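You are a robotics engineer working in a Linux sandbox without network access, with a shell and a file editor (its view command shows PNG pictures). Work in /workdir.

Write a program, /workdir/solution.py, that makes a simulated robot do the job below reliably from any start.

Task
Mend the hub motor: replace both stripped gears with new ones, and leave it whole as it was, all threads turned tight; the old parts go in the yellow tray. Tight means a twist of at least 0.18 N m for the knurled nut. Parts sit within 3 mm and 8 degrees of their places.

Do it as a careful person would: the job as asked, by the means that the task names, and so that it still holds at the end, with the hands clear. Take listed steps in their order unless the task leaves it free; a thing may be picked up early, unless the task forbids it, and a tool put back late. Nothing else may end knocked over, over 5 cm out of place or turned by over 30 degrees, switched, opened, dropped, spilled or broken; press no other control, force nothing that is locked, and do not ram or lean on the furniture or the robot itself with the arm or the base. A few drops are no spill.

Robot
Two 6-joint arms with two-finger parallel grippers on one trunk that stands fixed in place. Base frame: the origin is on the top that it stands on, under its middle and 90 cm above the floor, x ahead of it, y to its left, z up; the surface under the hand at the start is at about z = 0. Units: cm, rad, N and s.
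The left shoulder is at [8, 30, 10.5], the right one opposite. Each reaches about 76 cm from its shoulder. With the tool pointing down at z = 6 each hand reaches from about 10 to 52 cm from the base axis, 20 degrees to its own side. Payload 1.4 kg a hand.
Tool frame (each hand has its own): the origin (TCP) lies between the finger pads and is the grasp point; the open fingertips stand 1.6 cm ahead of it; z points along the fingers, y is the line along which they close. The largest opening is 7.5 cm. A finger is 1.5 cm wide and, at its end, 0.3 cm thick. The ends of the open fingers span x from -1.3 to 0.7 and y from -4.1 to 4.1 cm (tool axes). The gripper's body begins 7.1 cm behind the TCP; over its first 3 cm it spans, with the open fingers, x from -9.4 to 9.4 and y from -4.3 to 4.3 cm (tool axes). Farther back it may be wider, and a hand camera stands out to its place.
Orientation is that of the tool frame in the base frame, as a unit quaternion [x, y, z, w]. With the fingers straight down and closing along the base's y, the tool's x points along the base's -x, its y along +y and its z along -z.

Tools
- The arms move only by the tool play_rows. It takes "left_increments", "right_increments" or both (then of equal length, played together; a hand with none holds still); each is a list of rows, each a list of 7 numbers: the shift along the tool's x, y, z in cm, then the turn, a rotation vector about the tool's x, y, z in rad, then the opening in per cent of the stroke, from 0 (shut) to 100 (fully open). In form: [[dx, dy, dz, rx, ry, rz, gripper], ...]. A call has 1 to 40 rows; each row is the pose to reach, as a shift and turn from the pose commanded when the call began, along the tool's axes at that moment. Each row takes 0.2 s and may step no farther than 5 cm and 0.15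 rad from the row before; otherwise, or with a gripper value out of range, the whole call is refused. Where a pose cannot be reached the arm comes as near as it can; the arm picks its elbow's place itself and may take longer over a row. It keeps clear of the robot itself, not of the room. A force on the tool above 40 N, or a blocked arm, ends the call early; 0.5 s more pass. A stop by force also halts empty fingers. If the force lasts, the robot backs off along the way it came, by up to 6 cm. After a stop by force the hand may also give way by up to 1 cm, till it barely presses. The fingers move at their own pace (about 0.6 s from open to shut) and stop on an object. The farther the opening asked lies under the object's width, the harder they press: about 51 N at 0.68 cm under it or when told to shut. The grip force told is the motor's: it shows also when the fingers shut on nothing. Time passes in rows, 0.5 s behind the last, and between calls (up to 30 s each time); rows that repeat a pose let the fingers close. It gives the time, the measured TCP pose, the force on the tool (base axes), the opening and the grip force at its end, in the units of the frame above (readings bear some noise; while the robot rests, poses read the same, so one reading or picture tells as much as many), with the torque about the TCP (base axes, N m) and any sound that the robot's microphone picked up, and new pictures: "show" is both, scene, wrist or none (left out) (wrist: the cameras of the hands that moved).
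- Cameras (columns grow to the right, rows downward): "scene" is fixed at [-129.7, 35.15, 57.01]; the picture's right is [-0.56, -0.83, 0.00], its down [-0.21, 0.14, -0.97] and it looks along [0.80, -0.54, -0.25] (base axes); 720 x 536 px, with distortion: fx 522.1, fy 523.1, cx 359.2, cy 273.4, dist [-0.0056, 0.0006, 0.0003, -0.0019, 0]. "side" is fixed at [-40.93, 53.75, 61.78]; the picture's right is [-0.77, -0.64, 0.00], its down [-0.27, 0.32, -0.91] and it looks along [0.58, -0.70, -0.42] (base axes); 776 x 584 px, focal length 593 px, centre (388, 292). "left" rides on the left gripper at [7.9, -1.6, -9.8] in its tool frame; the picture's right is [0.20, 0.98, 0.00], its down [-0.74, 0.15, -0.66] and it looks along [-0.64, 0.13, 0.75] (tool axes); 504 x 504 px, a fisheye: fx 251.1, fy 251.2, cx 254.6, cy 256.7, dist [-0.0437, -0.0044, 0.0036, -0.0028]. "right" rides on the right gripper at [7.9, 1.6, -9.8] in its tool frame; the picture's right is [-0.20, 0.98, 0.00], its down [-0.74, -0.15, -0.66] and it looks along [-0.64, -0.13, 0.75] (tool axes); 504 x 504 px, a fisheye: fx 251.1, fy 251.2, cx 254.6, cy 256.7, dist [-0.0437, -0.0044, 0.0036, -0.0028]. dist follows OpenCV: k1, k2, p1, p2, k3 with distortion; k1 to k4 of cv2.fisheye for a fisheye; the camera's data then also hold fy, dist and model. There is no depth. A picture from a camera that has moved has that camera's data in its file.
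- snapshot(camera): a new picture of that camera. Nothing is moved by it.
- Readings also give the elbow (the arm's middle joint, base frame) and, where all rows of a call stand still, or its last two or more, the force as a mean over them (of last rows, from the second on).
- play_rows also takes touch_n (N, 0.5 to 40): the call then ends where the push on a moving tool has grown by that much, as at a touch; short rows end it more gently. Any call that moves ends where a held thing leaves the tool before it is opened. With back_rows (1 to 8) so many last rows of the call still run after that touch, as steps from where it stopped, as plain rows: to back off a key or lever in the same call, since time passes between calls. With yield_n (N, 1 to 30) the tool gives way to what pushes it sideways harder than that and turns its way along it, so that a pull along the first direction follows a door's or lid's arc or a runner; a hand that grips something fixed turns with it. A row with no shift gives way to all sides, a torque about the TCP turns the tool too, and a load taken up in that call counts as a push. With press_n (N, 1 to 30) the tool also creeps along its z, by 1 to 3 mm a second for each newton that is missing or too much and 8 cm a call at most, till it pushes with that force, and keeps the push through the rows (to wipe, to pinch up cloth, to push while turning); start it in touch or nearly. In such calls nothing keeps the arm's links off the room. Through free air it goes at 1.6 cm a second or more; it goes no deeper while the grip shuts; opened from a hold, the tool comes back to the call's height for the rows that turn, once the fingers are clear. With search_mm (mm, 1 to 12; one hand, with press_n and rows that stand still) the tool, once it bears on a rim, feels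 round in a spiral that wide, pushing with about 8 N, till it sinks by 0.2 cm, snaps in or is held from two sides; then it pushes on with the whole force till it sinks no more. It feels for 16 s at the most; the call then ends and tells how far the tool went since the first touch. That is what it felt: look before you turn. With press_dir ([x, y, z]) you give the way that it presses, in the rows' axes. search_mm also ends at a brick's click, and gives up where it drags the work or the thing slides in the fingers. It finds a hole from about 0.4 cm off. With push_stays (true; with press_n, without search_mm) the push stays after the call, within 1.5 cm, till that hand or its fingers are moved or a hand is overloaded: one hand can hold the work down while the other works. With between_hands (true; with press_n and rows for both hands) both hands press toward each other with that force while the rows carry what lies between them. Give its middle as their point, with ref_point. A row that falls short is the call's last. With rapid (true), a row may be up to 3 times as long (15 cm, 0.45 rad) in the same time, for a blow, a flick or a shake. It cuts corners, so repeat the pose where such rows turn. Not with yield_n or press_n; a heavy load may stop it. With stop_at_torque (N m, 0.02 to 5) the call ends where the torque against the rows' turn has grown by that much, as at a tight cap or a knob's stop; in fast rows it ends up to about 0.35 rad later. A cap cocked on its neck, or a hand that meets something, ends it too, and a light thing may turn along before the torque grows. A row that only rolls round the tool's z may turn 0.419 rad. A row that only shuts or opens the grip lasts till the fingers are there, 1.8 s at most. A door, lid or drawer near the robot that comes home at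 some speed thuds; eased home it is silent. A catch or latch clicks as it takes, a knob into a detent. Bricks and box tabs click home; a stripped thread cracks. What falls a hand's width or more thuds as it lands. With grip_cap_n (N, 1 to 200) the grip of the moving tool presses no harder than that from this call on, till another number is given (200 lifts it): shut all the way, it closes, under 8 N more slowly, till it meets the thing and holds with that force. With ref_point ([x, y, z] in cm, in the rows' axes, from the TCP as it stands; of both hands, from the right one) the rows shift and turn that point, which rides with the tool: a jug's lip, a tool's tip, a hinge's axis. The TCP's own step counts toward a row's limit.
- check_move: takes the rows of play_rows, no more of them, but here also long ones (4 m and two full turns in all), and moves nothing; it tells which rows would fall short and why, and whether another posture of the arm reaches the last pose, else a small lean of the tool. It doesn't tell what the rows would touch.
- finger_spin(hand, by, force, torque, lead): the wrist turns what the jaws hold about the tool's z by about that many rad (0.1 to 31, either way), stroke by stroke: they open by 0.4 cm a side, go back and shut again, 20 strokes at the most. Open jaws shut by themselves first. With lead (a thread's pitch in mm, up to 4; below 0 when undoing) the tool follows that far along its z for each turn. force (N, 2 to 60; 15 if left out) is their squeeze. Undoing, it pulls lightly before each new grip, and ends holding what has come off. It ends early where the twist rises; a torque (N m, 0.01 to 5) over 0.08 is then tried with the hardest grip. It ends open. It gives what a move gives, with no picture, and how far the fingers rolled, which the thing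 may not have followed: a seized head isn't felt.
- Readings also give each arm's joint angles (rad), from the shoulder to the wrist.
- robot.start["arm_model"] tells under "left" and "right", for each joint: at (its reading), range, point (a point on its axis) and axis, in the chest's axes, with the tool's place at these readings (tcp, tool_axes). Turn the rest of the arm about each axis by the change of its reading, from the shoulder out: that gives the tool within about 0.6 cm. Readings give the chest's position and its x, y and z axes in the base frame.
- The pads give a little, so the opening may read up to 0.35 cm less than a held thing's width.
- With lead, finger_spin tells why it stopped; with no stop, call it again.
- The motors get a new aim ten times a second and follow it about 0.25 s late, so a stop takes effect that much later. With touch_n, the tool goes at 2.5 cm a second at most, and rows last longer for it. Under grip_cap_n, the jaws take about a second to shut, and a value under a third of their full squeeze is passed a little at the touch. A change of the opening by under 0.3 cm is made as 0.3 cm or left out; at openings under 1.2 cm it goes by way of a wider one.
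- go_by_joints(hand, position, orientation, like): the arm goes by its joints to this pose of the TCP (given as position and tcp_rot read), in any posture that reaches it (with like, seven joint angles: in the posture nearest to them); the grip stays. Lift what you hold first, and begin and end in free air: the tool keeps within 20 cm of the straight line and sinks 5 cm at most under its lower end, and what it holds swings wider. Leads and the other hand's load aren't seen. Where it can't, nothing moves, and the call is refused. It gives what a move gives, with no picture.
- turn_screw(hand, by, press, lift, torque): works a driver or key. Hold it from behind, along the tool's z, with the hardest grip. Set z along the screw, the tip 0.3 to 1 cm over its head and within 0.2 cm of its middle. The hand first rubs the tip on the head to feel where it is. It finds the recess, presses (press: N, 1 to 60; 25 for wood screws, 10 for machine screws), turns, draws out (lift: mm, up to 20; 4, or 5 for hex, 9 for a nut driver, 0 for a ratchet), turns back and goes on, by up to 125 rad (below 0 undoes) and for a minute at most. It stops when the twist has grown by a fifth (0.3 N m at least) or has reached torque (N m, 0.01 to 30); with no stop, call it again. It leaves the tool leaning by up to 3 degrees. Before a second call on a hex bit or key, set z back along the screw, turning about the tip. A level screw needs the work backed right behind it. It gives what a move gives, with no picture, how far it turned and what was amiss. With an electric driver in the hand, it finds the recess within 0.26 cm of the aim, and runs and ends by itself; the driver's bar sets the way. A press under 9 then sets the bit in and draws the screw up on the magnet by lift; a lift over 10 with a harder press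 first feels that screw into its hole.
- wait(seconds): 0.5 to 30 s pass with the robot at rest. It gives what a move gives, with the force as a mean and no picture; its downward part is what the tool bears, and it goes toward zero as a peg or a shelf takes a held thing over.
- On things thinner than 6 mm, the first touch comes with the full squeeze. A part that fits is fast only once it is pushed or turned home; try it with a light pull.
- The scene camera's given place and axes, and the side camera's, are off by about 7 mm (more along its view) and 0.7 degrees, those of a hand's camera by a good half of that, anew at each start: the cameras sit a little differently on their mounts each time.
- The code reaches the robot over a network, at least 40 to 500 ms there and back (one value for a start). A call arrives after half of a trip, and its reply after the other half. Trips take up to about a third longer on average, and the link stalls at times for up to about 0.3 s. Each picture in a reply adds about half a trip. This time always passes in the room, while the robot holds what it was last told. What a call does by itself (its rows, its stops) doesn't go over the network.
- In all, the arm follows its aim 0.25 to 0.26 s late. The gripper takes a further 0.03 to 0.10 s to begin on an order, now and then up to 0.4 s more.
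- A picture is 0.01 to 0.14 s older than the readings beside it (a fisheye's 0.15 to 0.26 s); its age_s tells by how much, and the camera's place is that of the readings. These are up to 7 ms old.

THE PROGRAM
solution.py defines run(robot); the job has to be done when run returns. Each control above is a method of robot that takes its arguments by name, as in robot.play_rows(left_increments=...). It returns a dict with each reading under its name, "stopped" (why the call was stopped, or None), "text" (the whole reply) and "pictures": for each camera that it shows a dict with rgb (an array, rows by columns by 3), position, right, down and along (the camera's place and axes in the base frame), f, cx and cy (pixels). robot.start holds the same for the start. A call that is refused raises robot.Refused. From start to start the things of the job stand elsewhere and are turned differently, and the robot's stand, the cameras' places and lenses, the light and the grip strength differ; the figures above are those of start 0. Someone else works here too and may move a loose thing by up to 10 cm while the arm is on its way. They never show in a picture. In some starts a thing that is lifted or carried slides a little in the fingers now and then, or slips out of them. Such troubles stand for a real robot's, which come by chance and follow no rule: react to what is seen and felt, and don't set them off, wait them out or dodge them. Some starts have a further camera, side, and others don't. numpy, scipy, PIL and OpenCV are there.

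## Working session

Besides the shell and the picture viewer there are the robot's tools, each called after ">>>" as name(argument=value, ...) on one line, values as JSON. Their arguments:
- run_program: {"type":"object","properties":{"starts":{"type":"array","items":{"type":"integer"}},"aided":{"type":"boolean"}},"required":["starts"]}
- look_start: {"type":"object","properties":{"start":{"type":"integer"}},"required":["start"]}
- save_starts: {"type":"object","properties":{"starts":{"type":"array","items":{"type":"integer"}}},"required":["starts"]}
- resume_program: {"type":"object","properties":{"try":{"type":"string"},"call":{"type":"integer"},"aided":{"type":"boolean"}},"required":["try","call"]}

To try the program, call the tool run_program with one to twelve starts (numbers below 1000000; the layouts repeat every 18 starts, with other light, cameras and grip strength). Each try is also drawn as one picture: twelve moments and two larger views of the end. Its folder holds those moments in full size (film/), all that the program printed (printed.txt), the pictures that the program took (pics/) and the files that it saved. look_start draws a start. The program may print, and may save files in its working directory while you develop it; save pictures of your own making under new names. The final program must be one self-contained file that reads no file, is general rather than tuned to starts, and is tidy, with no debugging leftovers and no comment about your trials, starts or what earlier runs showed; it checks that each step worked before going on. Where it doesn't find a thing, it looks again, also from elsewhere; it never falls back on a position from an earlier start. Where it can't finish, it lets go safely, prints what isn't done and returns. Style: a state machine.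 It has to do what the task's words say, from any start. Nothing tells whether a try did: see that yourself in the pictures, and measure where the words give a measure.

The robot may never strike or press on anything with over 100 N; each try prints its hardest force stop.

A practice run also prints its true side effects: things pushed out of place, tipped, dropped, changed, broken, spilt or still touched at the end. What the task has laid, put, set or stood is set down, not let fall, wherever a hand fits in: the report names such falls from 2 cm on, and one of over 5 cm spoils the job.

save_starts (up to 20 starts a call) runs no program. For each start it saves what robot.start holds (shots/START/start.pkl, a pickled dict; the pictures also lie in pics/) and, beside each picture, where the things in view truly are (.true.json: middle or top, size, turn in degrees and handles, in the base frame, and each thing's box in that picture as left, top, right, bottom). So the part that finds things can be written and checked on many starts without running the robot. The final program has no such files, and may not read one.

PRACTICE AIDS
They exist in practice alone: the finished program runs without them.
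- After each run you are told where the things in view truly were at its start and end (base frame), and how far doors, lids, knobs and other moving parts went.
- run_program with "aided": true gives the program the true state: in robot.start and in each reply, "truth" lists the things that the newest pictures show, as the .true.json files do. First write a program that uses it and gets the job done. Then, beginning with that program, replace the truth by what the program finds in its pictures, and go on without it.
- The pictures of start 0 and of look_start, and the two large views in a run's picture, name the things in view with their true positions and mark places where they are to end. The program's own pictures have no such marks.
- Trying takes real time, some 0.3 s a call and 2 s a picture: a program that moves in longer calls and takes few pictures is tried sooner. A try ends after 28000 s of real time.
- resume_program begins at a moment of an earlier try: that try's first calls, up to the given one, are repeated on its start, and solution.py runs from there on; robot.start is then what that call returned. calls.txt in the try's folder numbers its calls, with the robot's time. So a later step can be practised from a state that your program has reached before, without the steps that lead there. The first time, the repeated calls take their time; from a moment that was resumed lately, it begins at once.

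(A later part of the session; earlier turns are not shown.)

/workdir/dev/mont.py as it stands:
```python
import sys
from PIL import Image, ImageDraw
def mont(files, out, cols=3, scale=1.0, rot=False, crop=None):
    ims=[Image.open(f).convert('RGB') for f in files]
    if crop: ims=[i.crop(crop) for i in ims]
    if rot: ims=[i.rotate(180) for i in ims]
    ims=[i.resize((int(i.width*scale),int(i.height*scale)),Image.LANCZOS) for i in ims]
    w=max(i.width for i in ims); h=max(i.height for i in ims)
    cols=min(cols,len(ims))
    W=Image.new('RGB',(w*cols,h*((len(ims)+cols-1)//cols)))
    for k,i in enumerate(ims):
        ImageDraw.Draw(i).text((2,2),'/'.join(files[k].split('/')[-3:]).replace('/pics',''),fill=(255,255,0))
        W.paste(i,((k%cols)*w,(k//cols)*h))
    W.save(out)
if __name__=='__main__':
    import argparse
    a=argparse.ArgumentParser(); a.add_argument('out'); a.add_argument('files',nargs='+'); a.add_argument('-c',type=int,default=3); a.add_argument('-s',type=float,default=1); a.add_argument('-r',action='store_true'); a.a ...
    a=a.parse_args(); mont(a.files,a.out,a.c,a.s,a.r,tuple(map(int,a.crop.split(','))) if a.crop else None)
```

View /workdir/pics/m.png

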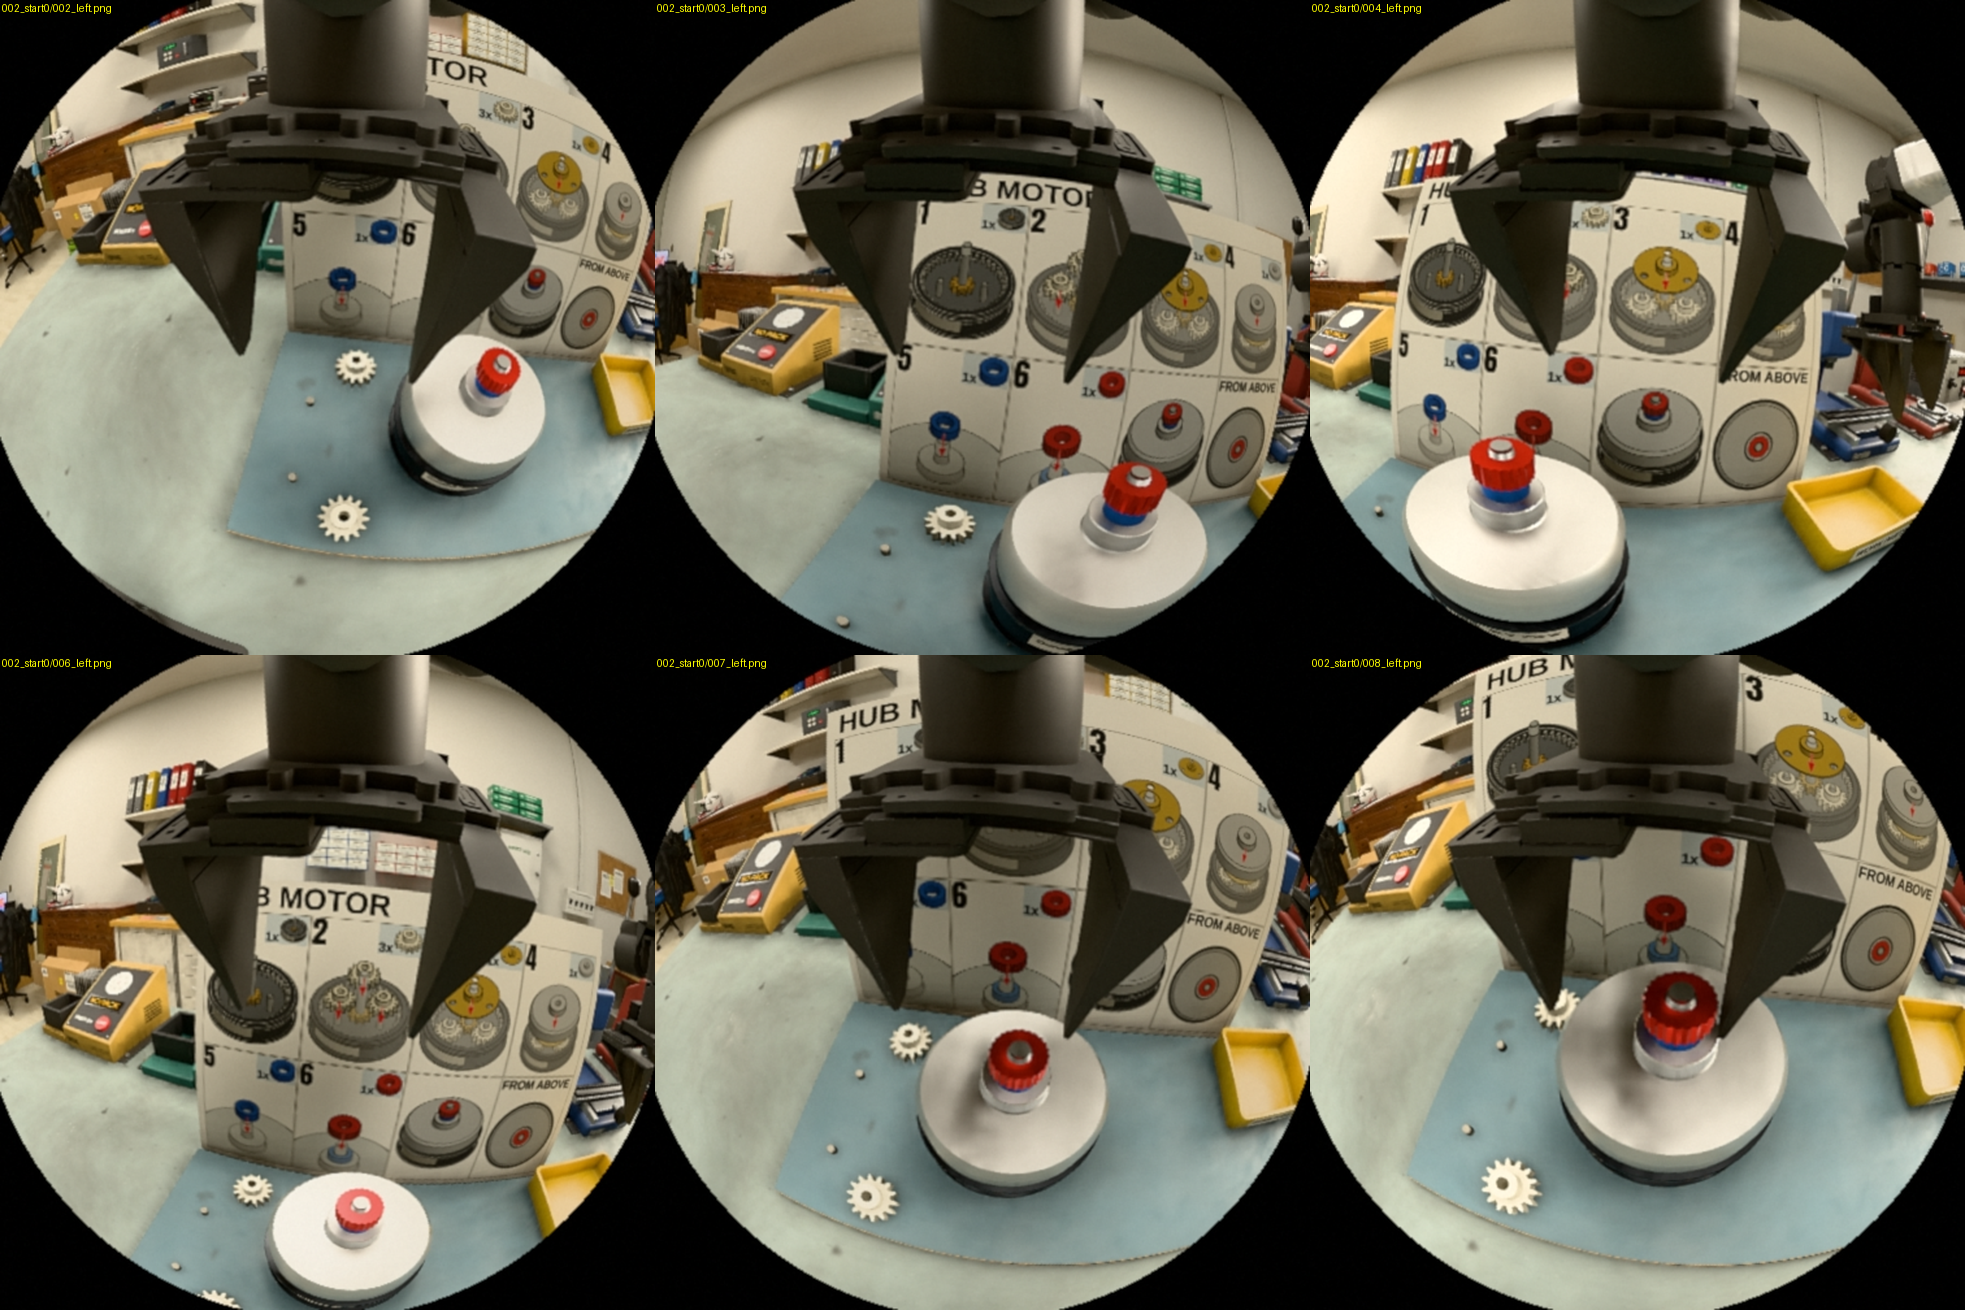

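```bash
cd /workdir; python3 -c "
from PIL import Image
P='runs/002_start0/pics/'
def c(n,box,s=5):
    i=Image.open(P+n+'_left.png').rotate(180).crop(box); return i.resize((i.width*s,i.height*s),Image.BICUBIC)
W=Image.new('RGB',(1900,1400))
W.paste(c('003',(180,140,370,280)),(0,0))
W.paste(c('006',(200,190,390,330)),(950,0))
W.paste(c('004',(200,140,390,280)),(0,700))
W.paste(c('003',(180,260,370,400)),(950,700))
W.save('pics/m.png')
"
```

```text
(no output)
```

View /workdir/pics/m.png

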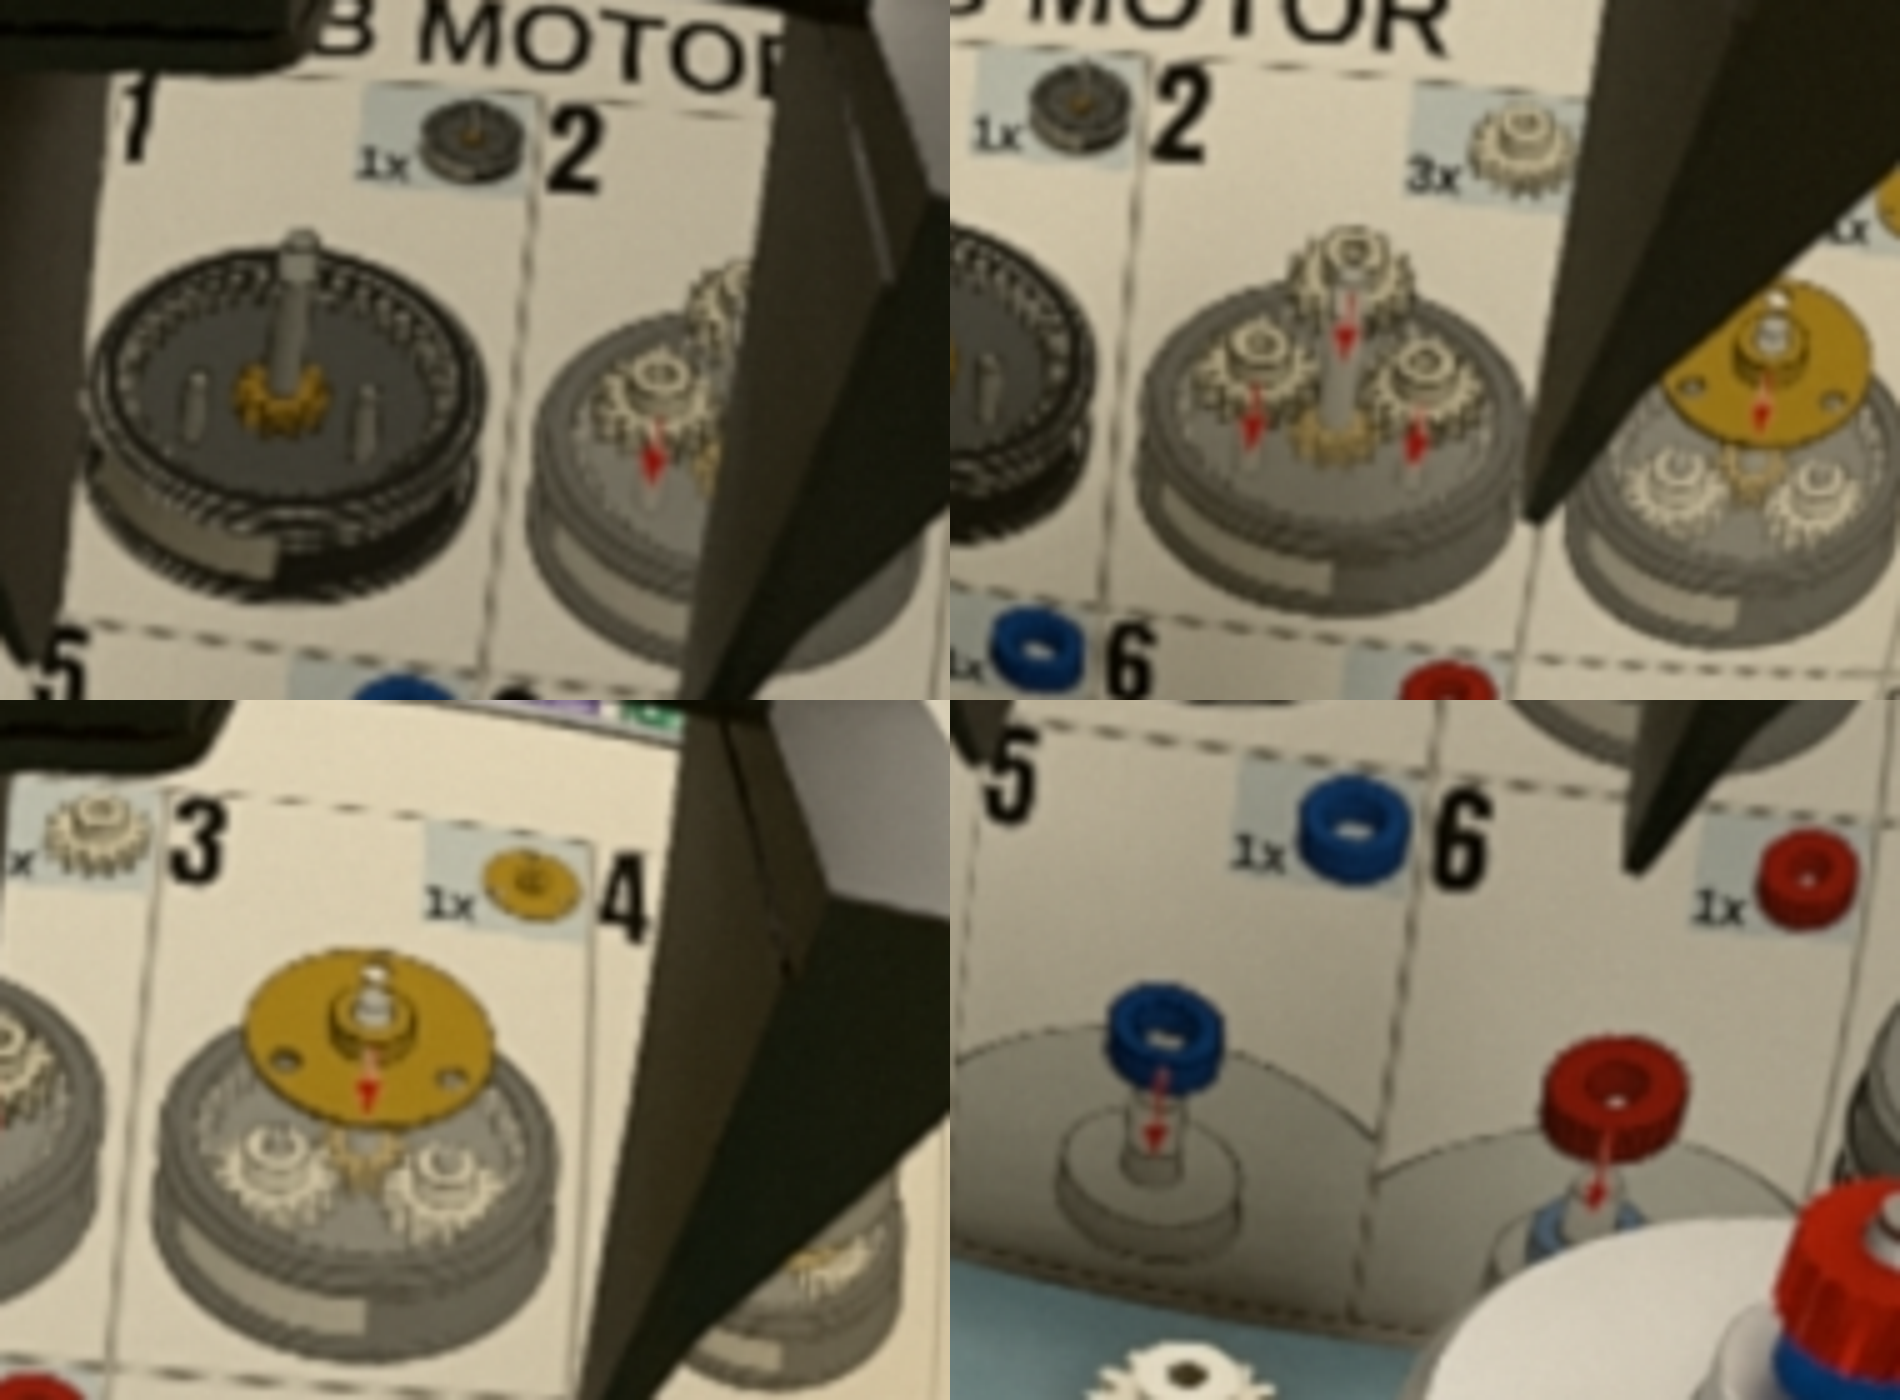

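```bash
cd /workdir/dev; cat > geo.py <<'EOF'
import numpy as np, json, pickle, cv2
from scipy.spatial.transform import Rotation as Rot
from PIL import Image
def load(path):
    c=json.load(open(path+'.json')); c={k:(np.array(v) if isinstance(v,list) else v) for k,v in c.items()}
    c['rgb']=np.array(Image.open(path+'.png').convert('RGB')); return c
def camR(c):
    M=np.stack([c['right'],c['down'],c['along']],1); u,_,v=np.linalg.svd(M); return u@v
def proj_cam(c,X):
    X=np.asarray(X,float); x,y,z=X[...,0],X[...,1],X[...,2]
    fy=c.get('fy',c['f']); d=c.get('dist',np.zeros(5))
    if c.get('model')=='fisheye':
        r=np.hypot(x,y)+1e-12; t=np.arctan2(r,z); t2=t*t
        td=t*(1+t2*(d[0]+t2*(d[1]+t2*(d[2]+t2*d[3]))))
        a,b=x/r*td,y/r*td
    else:
        a,b=x/z,y/z; r2=a*a+b*b; k=1+r2*(d[0]+r2*(d[1]+r2*d[4]))
        a,b=a*k+2*d[2]*a*b+d[3]*(r2+2*a*a), b*k+d[2]*(r2+2*b*b)+2*d[3]*a*b
    return np.stack([c['f']*a+c['cx'],fy*b+c['cy']],-1)
def proj(c,P,R=None,p=None):
    R=camR(c) if R is None else R; p=c['position'] if p is None else p
    return proj_cam(c,(np.asarray(P,float)-p)@R)
def rays(c,uv):
    uv=np.asarray(uv,float); a=(uv[...,0]-c['cx'])/c['f']; b=(uv[...,1]-c['cy'])/c.get('fy',c['f'])
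    d=c.get('dist',np.zeros(5))
    if c.get('model')=='fisheye':
        td=np.hypot(a,b)+1e-12; t=td.copy()
        for _ in range(12):
            t2=t*t; t=td/(1+t2*(d[0]+t2*(d[1]+t2*(d[2]+t2*d[3]))))
        return np.stack([a/td*np.sin(t),b/td*np.sin(t),np.cos(t)],-1)
    v=np.stack([a,b,np.ones_like(a)],-1); return v/np.linalg.norm(v,axis=-1,keepdims=True)
EOF
python3 -c "
from geo import *
import itertools
for s in range(18):
  out=[]
  for side in ['left','right']:
    c=load(f'../shots/{s}/pics/000_{side}'); T=json.load(open(f'../shots/{s}/pics/000_{side}.true.json'))['things']
    print(s,side,c['f'],c['fy'],c['cx'],c['cy'],c['dist'],c['rgb'].shape,end=' ')
    for t in T:
        if 'box' in t and 'size' in t and t['name'] in('planet gear','scrap tray'):
            P=np.array(list(itertools.product([-.5,.5],repeat=3)))*t['size']@Rot.from_euler('z',t['yaw'],degrees=True).as_matrix().T+t['centre']
            uv=proj(c,P); print(np.round(np.r_[uv.min(0),uv.max(0)]-t['box']),end=' ')
    print()
d=pickle.load(open('../shots/1/start.pkl','rb'));print(d['arm_model'])
"; cd ..; python3 dev/mont.py pics/m.png shots/{1,2,3,4,5,6,7,8,9,10,11,12}/pics/000_left.png -r -c 4
```

```text
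0 left 251.1 251.2 254.6 256.7 [-0.0437 -0.0044  0.0036 -0.0028] (504, 504, 3) [ 12.   2.  -1. -11.] [-4. -2. -2.  6.] 
0 right 251.1 251.2 254.6 256.7 [-0.0437 -0.0044  0.0036 -0.0028] (504, 504, 3) [ -5.  23. -36. -20.] 
1 left 251.1 251.2 254.6 256.7 [-0.0437 -0.0044  0.0036 -0.0028] (504, 504, 3) [ 9.  7. -6. -6.] [-3. -6. 16. 11.] 
1 right 251.1 251.2 254.6 256.7 [-0.0437 -0.0044  0.0036 -0.0028] (504, 504, 3) [  1.  35. -39. -12.] 
2 left 251.1 251.2 254.6 256.7 [-0.0437 -0.0044  0.0036 -0.0028] (504, 504, 3) [ 18.  -6.   6. -15.] [  4. -13.  13.  -7.] 
2 right 251.1 251.2 254.6 256.7 [-0.0437 -0.0044  0.0036 -0.0028] (504, 504, 3) [ -3.  30. -37. -15.] 
3 left 251.1 251.2 254.6 256.7 [-0.0437 -0.0044  0.0036 -0.0028] (504, 504, 3) [  4. -22.   4. -19.] [ -7. -15.  -4. -15.] [-32. -42.  -1. -16.] 
3 right 251.1 251.2 254.6 256.7 [-0.0437 -0.0044  0.0036 -0.0028] (504, 504, 3) [ -1.  25. -27. -14.] 
4 left 251.1 251.2 254.6 256.7 [-0.0437 -0.0044  0.0036 -0.0028] (504, 504, 3) [-16. -14.   0.  -1.] [-14. -12.   1.   1.] 
4 right 251.1 251.2 254.6 256.7 [-0.0437 -0.0044  0.0036 -0.0028] (504, 504, 3) [ 12.  43. -32. -12.] 
5 left 251.1 251.2 254.6 256.7 [-0.0437 -0.0044  0.0036 -0.0028] (504, 504, 3) [ 22.   1.   4. -24.] [ 8. -1. 15.  6.] [-26. -33.  -2. -16.] 
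5 right 251.1 251.2 254.6 256.7 [-0.0437 -0.0044  0.0036 -0.0028] (504, 504, 3) [ -7.  30. -41. -16.] 
6 left 251.1 251.2 254.6 256.7 [-0.0437 -0.0044  0.0036 -0.0028] (504, 504, 3) [-3.  2. -3. -0.] [-6. -1. -6.  4.] 
6 right 251.1 251.2 254.6 256.7 [-0.0437 -0.0044  0.0036 -0.0028] (504, 504, 3) [ -4.  30. -33. -11.] 
7 left 251.1 251.2 254.6 256.7 [-0.0437 -0.0044  0.0036 -0.0028] (504, 504, 3) [ -8.   8. -19.  -1.] [-15.  -5.   1.  10.] 
7 right 251.1 251.2 254.6 256.7 [-0.0437 -0.0044  0.0036 -0.0028] (504, 504, 3) [  2.  29. -35. -22.] 
8 left 251.1 251.2 254.6 256.7 [-0.0437 -0.0044  0.0036 -0.0028] (504, 504, 3) [ 7.  4. 12.  7.] [7. 4. 7. 2.] 
8 right 251.1 251.2 254.6 256.7 [-0.0437 -0.0044  0.0036 -0.0028] (504, 504, 3) [ -2.  29. -34. -14.] 
9 left 251.1 251.2 254.6 256.7 [-0.0437 -0.0044  0.0036 -0.0028] (504, 504, 3) [-11. -20.  10.   0.] [ -9. -10.  -9.  -9.] 
9 right 251.1 251.2 254.6 256.7 [-0.0437 -0.0044  0.0036 -0.0028] (504, 504, 3) [ 10.  34. -29. -13.] 
10 left 251.1 251.2 254.6 256.7 [-0.0437 -0.0044  0.0036 -0.0028] (504, 504, 3) [13. -4. 18. -5.] [ 8. -4. 12. -1.] 
10 right 251.1 251.2 254.6 256.7 [-0.0437 -0.0044  0.0036 -0.0028] (504, 504, 3) [ -1.  23. -30. -19.] 
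11 left 251.1 251.2 254.6 256.7 [-0.0437 -0.0044  0.0036 -0.0028] (504, 504, 3) [-1. -1.  6.  1.] [ 12.  -2.  -4. -13.] [-27. -28.  -4. -12.] 
11 right 251.1 251.2 254.6 256.7 [-0.0437 -0.0044  0.0036 -0.0028] (504, 504, 3) [ -8.  21. -38. -17.] 
12 left 251.1 251.2 254.6 256.7 [-0.0437 -0.0044  0.0036 -0.0028] (504, 504, 3) [-2.  4. -1.  6.] [ 3.  1.  5. 11.] 
12 right 251.1 251.2 254.6 256.7 [-0.0437 -0.0044  0.0036 -0.0028] (504, 504, 3) [ -5.  29. -40. -16.] 
13 left 251.1 251.2 254.6 256.7 [-0.0437 -0.0044  0.0036 -0.0028] (504, 504, 3) [-14. -16.   5.   2.] [-16.  -5.   0.   9.] [-33. -25.  -3.   5.] 
13 right 251.1 251.2 254.6 256.7 [-0.0437 -0.0044  0.0036 -0.0028] (504, 504, 3) [ -8.  30. -38. -15.] 
14 left 251.1 251.2 254.6 256.7 [-0.0437 -0.0044  0.0036 -0.0028] (504, 504, 3) [  9.  -0.  -9. -12.] [ -9. -12.   8.   3.] 
14 right 251.1 251.2 254.6 256.7 [-0.0437 -0.0044  0.0036 -0.0028] (504, 504, 3) [-10.  23. -39. -16.] 
15 left 251.1 251.2 254.6 256.7 [-0.0437 -0.0044  0.0036 -0.0028] (504, 504, 3) [-17.  -3.  -9.  -1.] [-21.  -9.  -5.   9.] [-33. -54.   0.   0.] 
15 right 251.1 251.2 254.6 256.7 [-0.0437 -0.0044  0.0036 -0.0028] (504, 504, 3) [  8.  42. -36. -13.] 
16 left 251.1 251.2 254.6 256.7 [-0.0437 -0.0044  0.0036 -0.0028] (504, 504, 3) [-3. -9.  0. -7.] [-6. -8.  3. -3.] 
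16 right 251.1 251.2 254.6 256.7 [-0.0437 -0.0044  0.0036 -0.0028] (504, 504, 3) [  5.  42. -40. -13.] 
17 left 251.1 251.2 254.6 256.7 [-0.0437 -0.0044  0.0036 -0.0028] (504, 504, 3) [-7. -3.  2.  7.] [-6. -2.  5. 10.] 
17 right 251.1 251.2 254.6 256.7 [-0.0437 -0.0044  0.0036 -0.0028] (504, 504, 3) [  6.  35. -28. -16.] 
{'left': {'at': [0.00908, 0.07121, 0.00017, 1.7483, 1.32889, 1.56539, 0.00716], 'range': [[-2.58309, 3.01942], [-1.53589, 2.05949], [0.0, 0.0], [0.03491, 3.05433], [-1.53589, 1.53589], [0.03491, 3.10669], [-2.05949, 2.05949]], 'point': [[6.0, 30.0, -4.09], [8.0, 29.98, 0.0], [8.0, 29.98, 0.0], [9.88, 29.96, 26.34], [35.1, 29.74, 26.12], [39.0, 29.7, 18.7], [35.02, 29.72, 15.19]], 'axis': [[0.0, 0.0, -1.0], [0.009, 1.0, 0.0], [0.0, 0.0, 0.0], [0.009, 1.0, 0.0], [0.009, 1.0, 0.0], [0.9999, -0.009, -0.0067], [0.0068, 0.0054, 1.0]], 'slides': [False, False, False, False, False, False, False], 'tcp': [30.54, 29.66, 2.12], 'tool_axes': [[-1.0, 0.0018, 0.0068], [0.0018, 1.0, -0.0054], [-0.0068, -0.0054, -1.0]]}, 'right': {'at': [0.0075, 0.44838, 0.0, 1.26798, 1.44793, 1.56678, 0.00785], 'range': [[-2.58309, 3.01942], [-1.53589, 2.05949], [0.0, 0.0], [0.03491, 3.05433], [-1.53589, 1.53589], [0.03491, 3.10669], [-2.05949, 2.05949]], 'point': [[6.0, -30.0, -4.09], [8.0, -29.98, 0.0], [8.0, -29.98, 0.0], [19.44, -29.9, 23.79], [44.55, -29.71, 26.18], [48.33, -29.68, 18.69], [44.31, -29.7, 15.25]], 'axis': [[0.0, 0.0, 1.0], [-0.0075, 1.0, 0.0], [0.0, 0.0, 0.0], [-0.0075, 1.0, 0.0], [-0.0075, 1.0, 0.0], [-0.9997, -0.0075, 0.0226], [-0.0227, 0.0039, -0.9997]], 'slides': [False, False, False, False, False, False, False], 'tcp': [39.61, -29.65, 2.25], 'tool_axes': [[-0.9997, 0.0003, 0.0227], [0.0004, 1.0, 0.0039], [-0.0227, 0.0039, -0.9997]]}}
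```

View /workdir/pics/m.png

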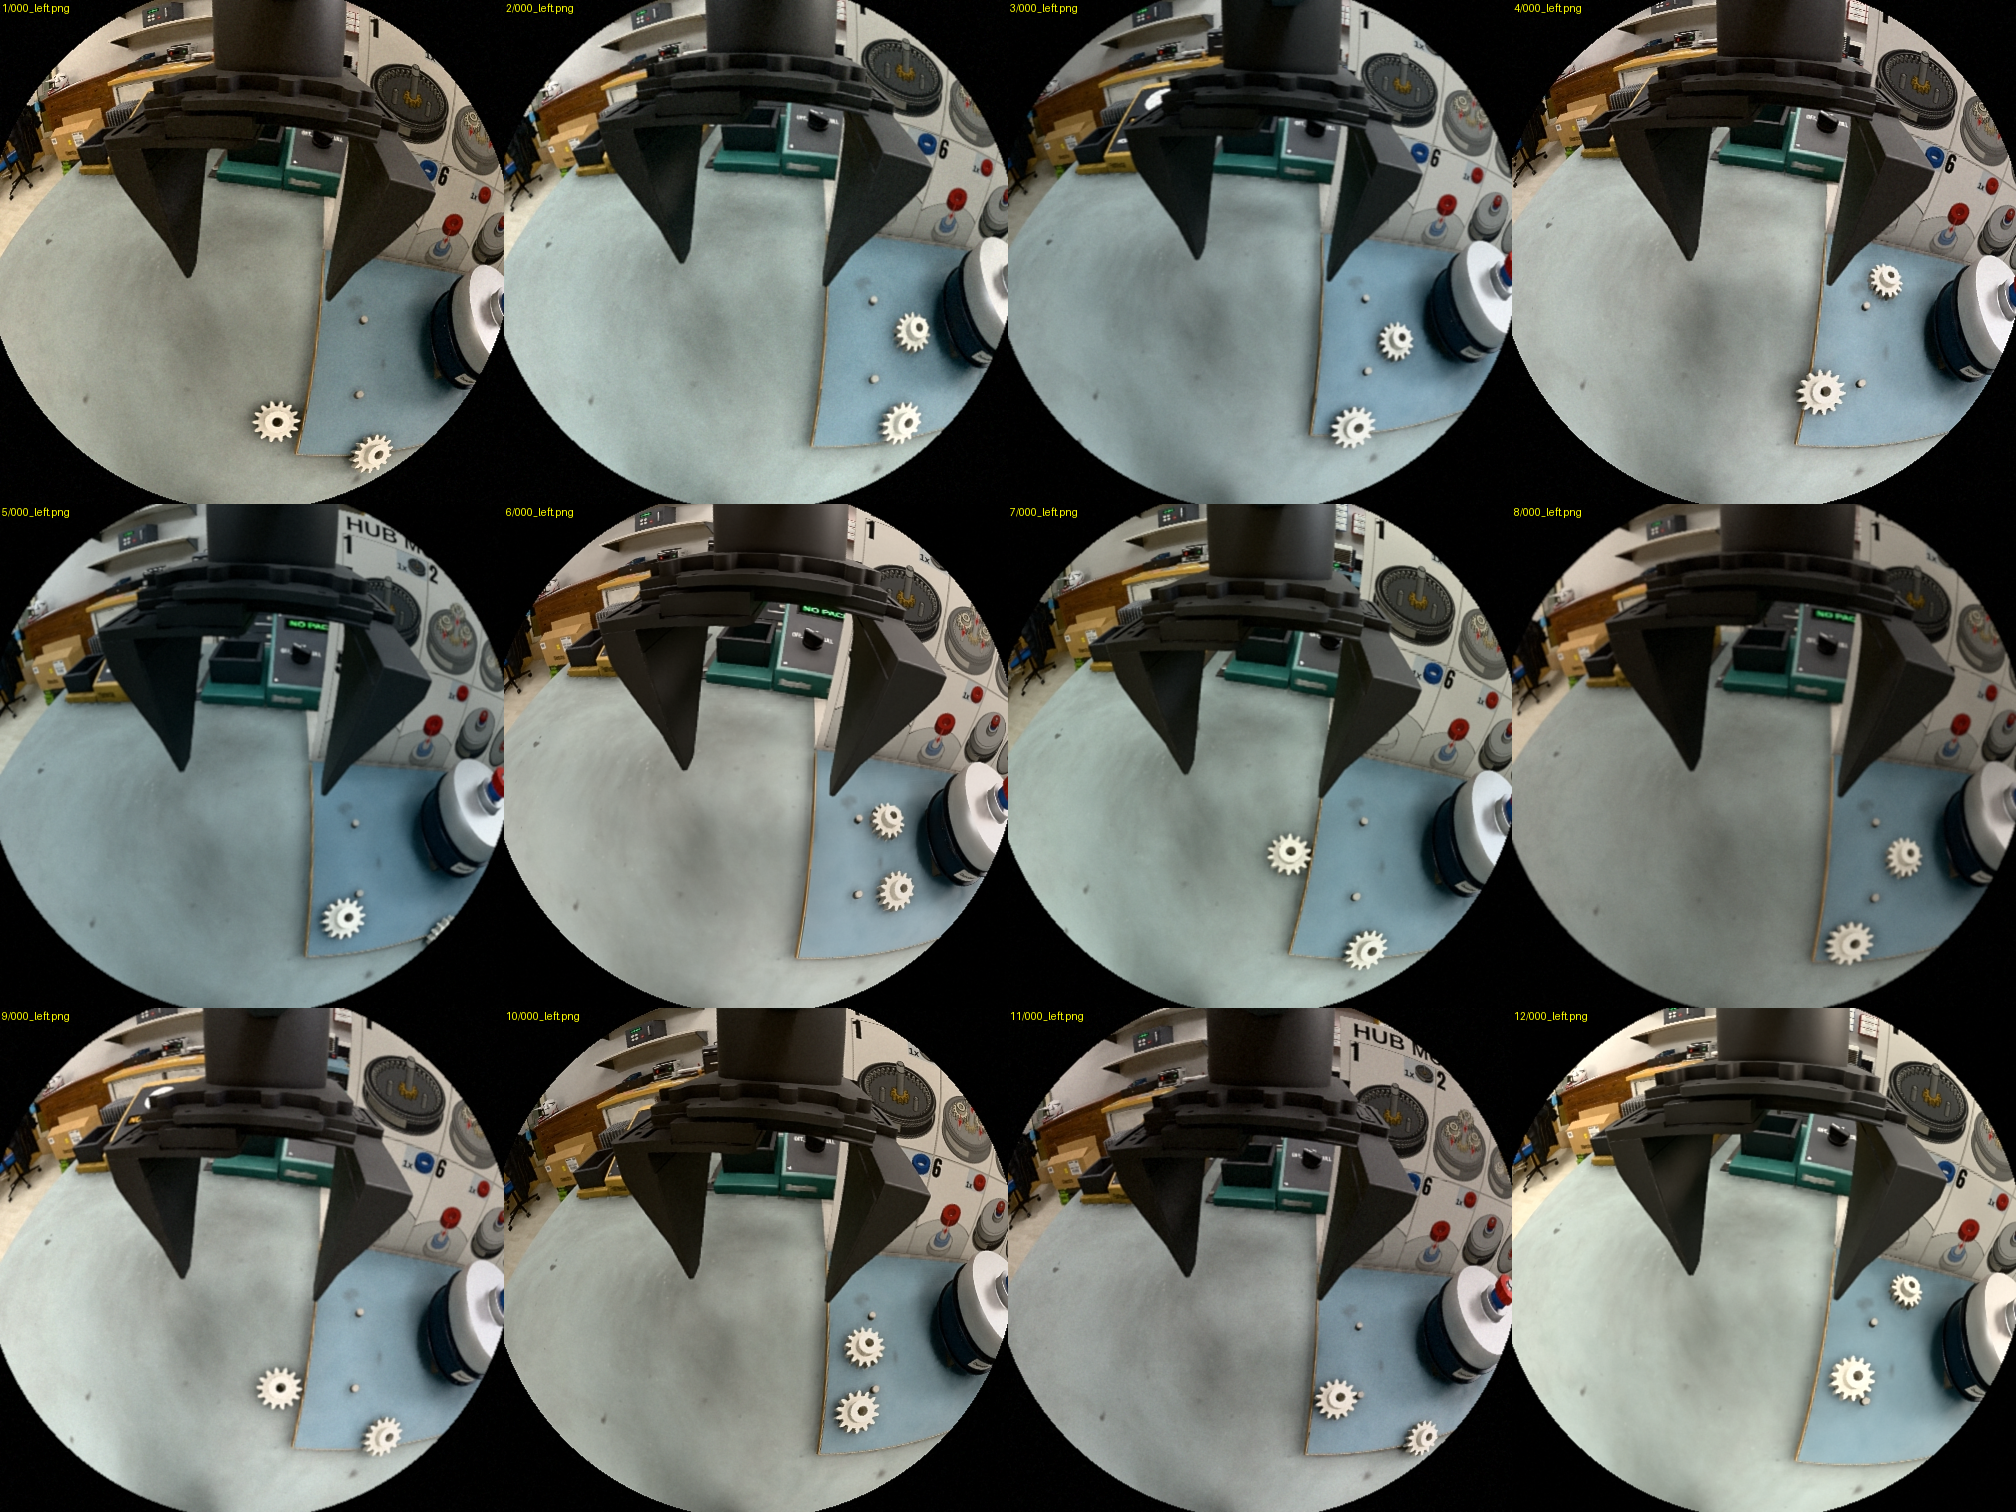

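```bash
cd /workdir/dev; cat > kin.py <<'EOF'
import numpy as np
from scipy.spatial.transform import Rotation as Rot
J6=[0,1,3,4,5,6]
def rv(v): return Rot.from_rotvec(v).as_matrix()
def lg(R): return Rot.from_matrix(R).as_rotvec()
class Kin:
    def __init__(s,start,side):
        m=start['arm_model'][side]
        s.q0=np.array(m['at'])[J6]; s.rng=np.array(m['range'])[J6]
        c=np.array(start['chest position'])
        s.pt=np.array(m['point'])[J6]+c; ax=np.array(m['axis'])[J6]; s.ax=ax/np.linalg.norm(ax,axis=1)[:,None]
        s.tcp=np.array(m['tcp'])+c
        u,_,v=np.linalg.svd(np.array(m['tool_axes']).T); s.R0=u@v
    def fk(s,q,jac=False):
        R=np.eye(3); t=np.zeros(3); A=[];P=[]
        for a,p,d in zip(s.ax,s.pt,q-s.q0):
            A.append(R@a); P.append(R@p+t)
            E=rv(a*d); t=t+R@(p-E@p); R=R@E
        p=R@s.tcp+t
        if jac:
            A=np.array(A);P=np.array(P)
            return p,R@s.R0,np.vstack([np.cross(A,p-P).T,A.T]),P
        return p,R@s.R0
    def ik(s,p,R,q=None):
        q=(s.q0 if q is None else q).copy()
        for _ in range(40):
            p1,R1,J,_=s.fk(q,True); e=np.r_[p-p1,lg(R@R1.T)*20]; J=J*np.r_[1,1,1,20,20,20][:,None]
            d=np.linalg.solve(J.T@J+1e-3*np.eye(6),J.T@e); q=q+d*min(1,0.4/(np.abs(d).max()+1e-12))
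            if np.abs(d).max()<1e-6: break
        return q, np.linalg.norm(e)<1e-2 and (q>s.rng[:,0]+.005).all() and (q<s.rng[:,1]-.005).all()
EOF
python3 -c "
from kin import *
import pickle
d=pickle.load(open('../shots/0/start.pkl','rb')); K=Kin(d,'left')
for q,p in [([0.476,0.112,1.503,1.525,1.562,0.473],[27.97,16.26,17.68]),([0.948,0.134,1.56,0.895,2.018,0.623],[33.24,0.48,17.73]),([0.618,0.398,1.356,1.388,1.571,0.62],[32.11,8.32,12.21])]:
    print(K.fk(np.array(q))[0]-p)
D=np.diag([-1.,1,-1])
for xy in [(31.8,6.3),(34.5,4),(29,9),(25,-3),(27,-6),(36,-5),(23,15),(38,16),(25,26),(30,35),(20,8),(34,-18),(36,-21)]:
    a=np.arctan2(xy[1]-30,xy[0]-6); n=np.array([np.sin(a),-np.cos(a),0])
    out=[]
    for lean in [-6,0,6,12,20,30,40]:
        R=rv(n*np.radians(lean))@D
        z=[z for z in np.arange(0,30,.5) if K.ik(np.array([*xy,z]),R)[1]]
        out.append((lean,float(min(z)),float(max(z))) if z else None)
    print(xy,out)
"

```

```text
[-0.02209171 -0.0145476  -0.0484863 ]
[-0.03493967 -0.03706557 -0.00139409]
[-0.03274417 -0.0131123   0.03723046]
(31.8, 6.3) [(-6, 0.0, 11.5), (0, 0.0, 15.0), (6, 0.0, 18.0), (12, 0.0, 21.0), (20, 0.0, 25.5), (30, 0.0, 29.5), (40, 0.0, 29.5)]
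(34.5, 4) [(-6, 0.0, 9.0), (0, 0.0, 13.0), (6, 0.0, 16.5), (12, 0.0, 20.0), (20, 0.0, 24.0), (30, 0.0, 29.5), (40, 0.0, 29.5)]
(29, 9) [(-6, 0.0, 13.5), (0, 0.0, 16.5), (6, 0.0, 19.5), (12, 0.0, 22.0), (20, 0.0, 26.0), (30, 0.0, 29.5), (40, 0.0, 29.5)]
(25, -3) [(-6, 0.0, 10.0), (0, 0.0, 14.0), (6, 0.0, 17.5), (12, 0.0, 20.5), (20, 0.0, 25.0), (30, 0.0, 29.5), (40, 0.0, 29.5)]
(27, -6) [(-6, 0.0, 7.0), (0, 0.0, 11.0), (6, 0.0, 15.0), (12, 0.0, 19.0), (20, 0.0, 23.5), (30, 0.0, 29.0), (40, 0.0, 29.5)]
(36, -5) [None, (0, 0.0, 5.5), (6, 0.0, 10.5), (12, 0.0, 14.5), (20, 0.0, 20.0), (30, 0.0, 26.0), (40, 0.0, 29.5)]
(23, 15) [(-6, 0.0, 15.5), (0, 0.0, 17.5), (6, 0.0, 20.0), (12, 0.0, 22.0), (20, 0.0, 25.5), (30, 0.0, 29.5), (40, 0.0, 29.5)]
(38, 16) [(-6, 0.0, 11.5), (0, 0.0, 14.5), (6, 0.0, 18.0), (12, 0.0, 21.0), (20, 0.0, 25.0), (30, 0.0, 29.5), (40, 0.0, 29.5)]
(25, 26) [(-6, 0.0, 15.5), (0, 0.0, 17.5), (6, 0.0, 19.5), (12, 0.0, 21.5), (20, 0.0, 24.5), (30, 0.0, 28.5), (40, 0.0, 29.5)]
(30, 35) [(-6, 0.0, 15.5), (0, 0.0, 17.5), (6, 0.0, 20.0), (12, 0.0, 22.5), (20, 0.0, 25.5), (30, 0.0, 29.5), (40, 0.0, 29.5)]
(20, 8) [(-6, 0.0, 15.0), (0, 0.0, 17.5), (6, 0.0, 20.0), (12, 0.0, 22.5), (20, 0.0, 26.0), (30, 0.0, 29.5), (40, 0.0, 29.5)]
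(34, -18) [None, None, None, None, (20, 0.0, 7.0), (30, 0.0, 16.0), (40, 0.0, 23.0)]
(36, -21) [None, None, None, None, None, (30, 0.0, 9.0), (40, 0.0, 18.0)]
```

```bash
cd /workdir/dev; cat > lib1.py <<'EOF'
import json, pickle, os
DOWN = np.diag([-1.0, 1.0, -1.0])
def rz(a): return rv([0, 0, a])
def tool(p, lean=0., roll=0., side=0.):
    "lean outward (deg), roll 0 = camera on the shoulder's side"
    a = np.arctan2(p[1] - 30, p[0] - 6)
    return rz(a) @ rv([0, -np.radians(lean), 0]) @ rv([np.radians(side), 0, 0]) @ rz(np.radians(roll)) @ DOWN
LOG = []
def logit(kind, r, **kw):
    d = {k: v for k, v in r.items() if k not in ('pictures',)}
    d['pictures'] = {c: dict(p) for c, p in (r.get('pictures') or {}).items()}
    d['kind'] = kind; d.update(kw); LOG.append(d)
def dump():
    pickle.dump(LOG, open('log.pkl', 'wb'))
class Arm:
    def __init__(s, robot, side):
        s.robot, s.side = robot, side
        s.K = Kin(robot.start, side)
        s.take(robot.start)
        s.cp, s.cR = s.p.copy(), s.R.copy()
        s.g = min(100, s.w / 7.5 * 100)
    def take(s, r):
        s.r = r
        s.p = np.array(r[s.side + '_position'], float)
        s.R = Rot.from_quat(r[s.side + '_tcp_rot']).as_matrix()
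        s.w = r[s.side + '_width']
        s.f = np.array(r[s.side + '_force'])
        s.q = np.array(r[s.side + '_joint angles'])[J6]
    def say(s, tag):
        qc = s.K.ik(s.cp, s.cR, s.q)[0]
        print(tag, 't', s.r['time_s'], 'cmd', np.round(s.cp, 2), 'err', np.round(s.p - s.cp, 2), np.round(np.degrees(lg(s.R @ s.cR.T)), 1), 'dq', np.round((s.q - qc) * 1000).astype(int), 'F', s.f, 'T', s.r[s.side + '_ft_torque'], 'w', s.w, s.r[s.side + '_grasp_force'], s.r['stopped'] or '', [f'{k}: {v}' for k, v in s.r.items() if not k.startswith(('left_', 'right_', 'chest', 'left joints', 'right joints')) and k not in ('stopped', 'text', 'time_s', 'pictures', 'truth')] or '')
    def joints(s, p, R):
        r = s.robot.go_by_joints(hand=s.side, position=[float(x) for x in p], orientation=[float(x) for x in Rot.from_matrix(R).as_quat()])
        s.cp, s.cR = np.array(p, float), R
        s.take(r); s.say('joints'); logit('joints', r, cp=s.cp, cR=s.cR)
    def move(s, p=None, R=None, g=None, step=3.0, astep=0.12, hold=0, **kw):
        p = s.cp if p is None else np.array(p, float)
        R = s.cR if R is None else R
        if g is not None: s.g = g
        d = s.cR.T @ (p - s.cp)
        v = lg(s.cR.T @ R)
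        n = max(1, int(np.ceil(max(np.linalg.norm(d) / step, np.linalg.norm(v) / astep))))
        n = min(n, 40 - hold)
        q = s.q
        for k in range(1, n + 1):
            q, ok = s.K.ik(s.cp + s.cR @ d * k / n, s.cR @ rv(v * k / n), q)
            if not ok:
                print('unreachable', p, k, n, q); return None
        rows = [[*(d * k / n), *(v * k / n), min(100, s.g)] for k in range(1, n + 1)]
        rows += [rows[-1]] * hold
        rows = [[float(x) for x in r] for r in rows]
        r = s.robot.play_rows(**{s.side + '_increments': rows}, **kw)
        s.cp, s.cR = p.copy(), R.copy()
        s.take(r); s.say('move'); logit('move', r, cp=s.cp, cR=s.cR)
        return r
    def snap(s):
        r = s.robot.snapshot(camera=s.side)
        d = dict(s.r); d['pictures'] = r['pictures']; d['truth'] = r.get('truth')
        logit('snap', d, cp=s.cp, cR=s.cR)
        return r['pictures'][s.side]
EOF
cat > e2.py <<'EOF'
def run(robot):
    logit('start', robot.start)
    L = Arm(robot, 'left')
    try:
        p = [28, 24, 15]; L.joints(p, tool(p, 5))
        views = [([28, 20, 17], 8, 0), ([28, 14, 17.5], 8, 0), ([31.8, 6.3, 17], 10, 0), ([31.8, 6.3, 17], 10, 40), ([31.8, 6.3, 17], 10, 80), ([31.8, 6.3, 17], 10, 0), ([31.8, 6.3, 17], 10, -40),
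                 ([31.8, 6.3, 17], 10, 0), ([31.8, 6.3, 22], 20, 20), ([34, 2, 18], 14, 20), ([28, 2, 18], 12, 40), ([28, -4, 14+3], 12, 40), ([30, -10, 16], 24, 30), ([28, -4, 18], 12, 40), ([24, 10, 18], 6, 30),
                 ([23, 18, 12], 0, 30), ([27, 20, 8], 0, 0), ([34, 20, 8], 0, -20), ([30, 22, 13], 0, -30), ([31, 14, 17], 10, 0)]
        for p, lean, roll in views:
            L.move(p, tool(p, lean, roll), hold=2, show='wrist')
        for g in (60, 30, 0, 100):
            L.move(g=g, hold=3, show='wrist')
        p = np.array([28, 20, 12.]); L.move(p, tool(p), hold=2)
        for ax in range(3):
            for st in [1] * 5 + [-1] * 8 + [1] * 3:
                p = p + np.eye(3)[ax] * 0.05 * st
                L.move(p)
        print(robot.wait(seconds=3)['text'])
    finally:
        dump()
EOF
cat kin.py lib1.py e2.py > ../solution.py
```

```text
(no output)
```

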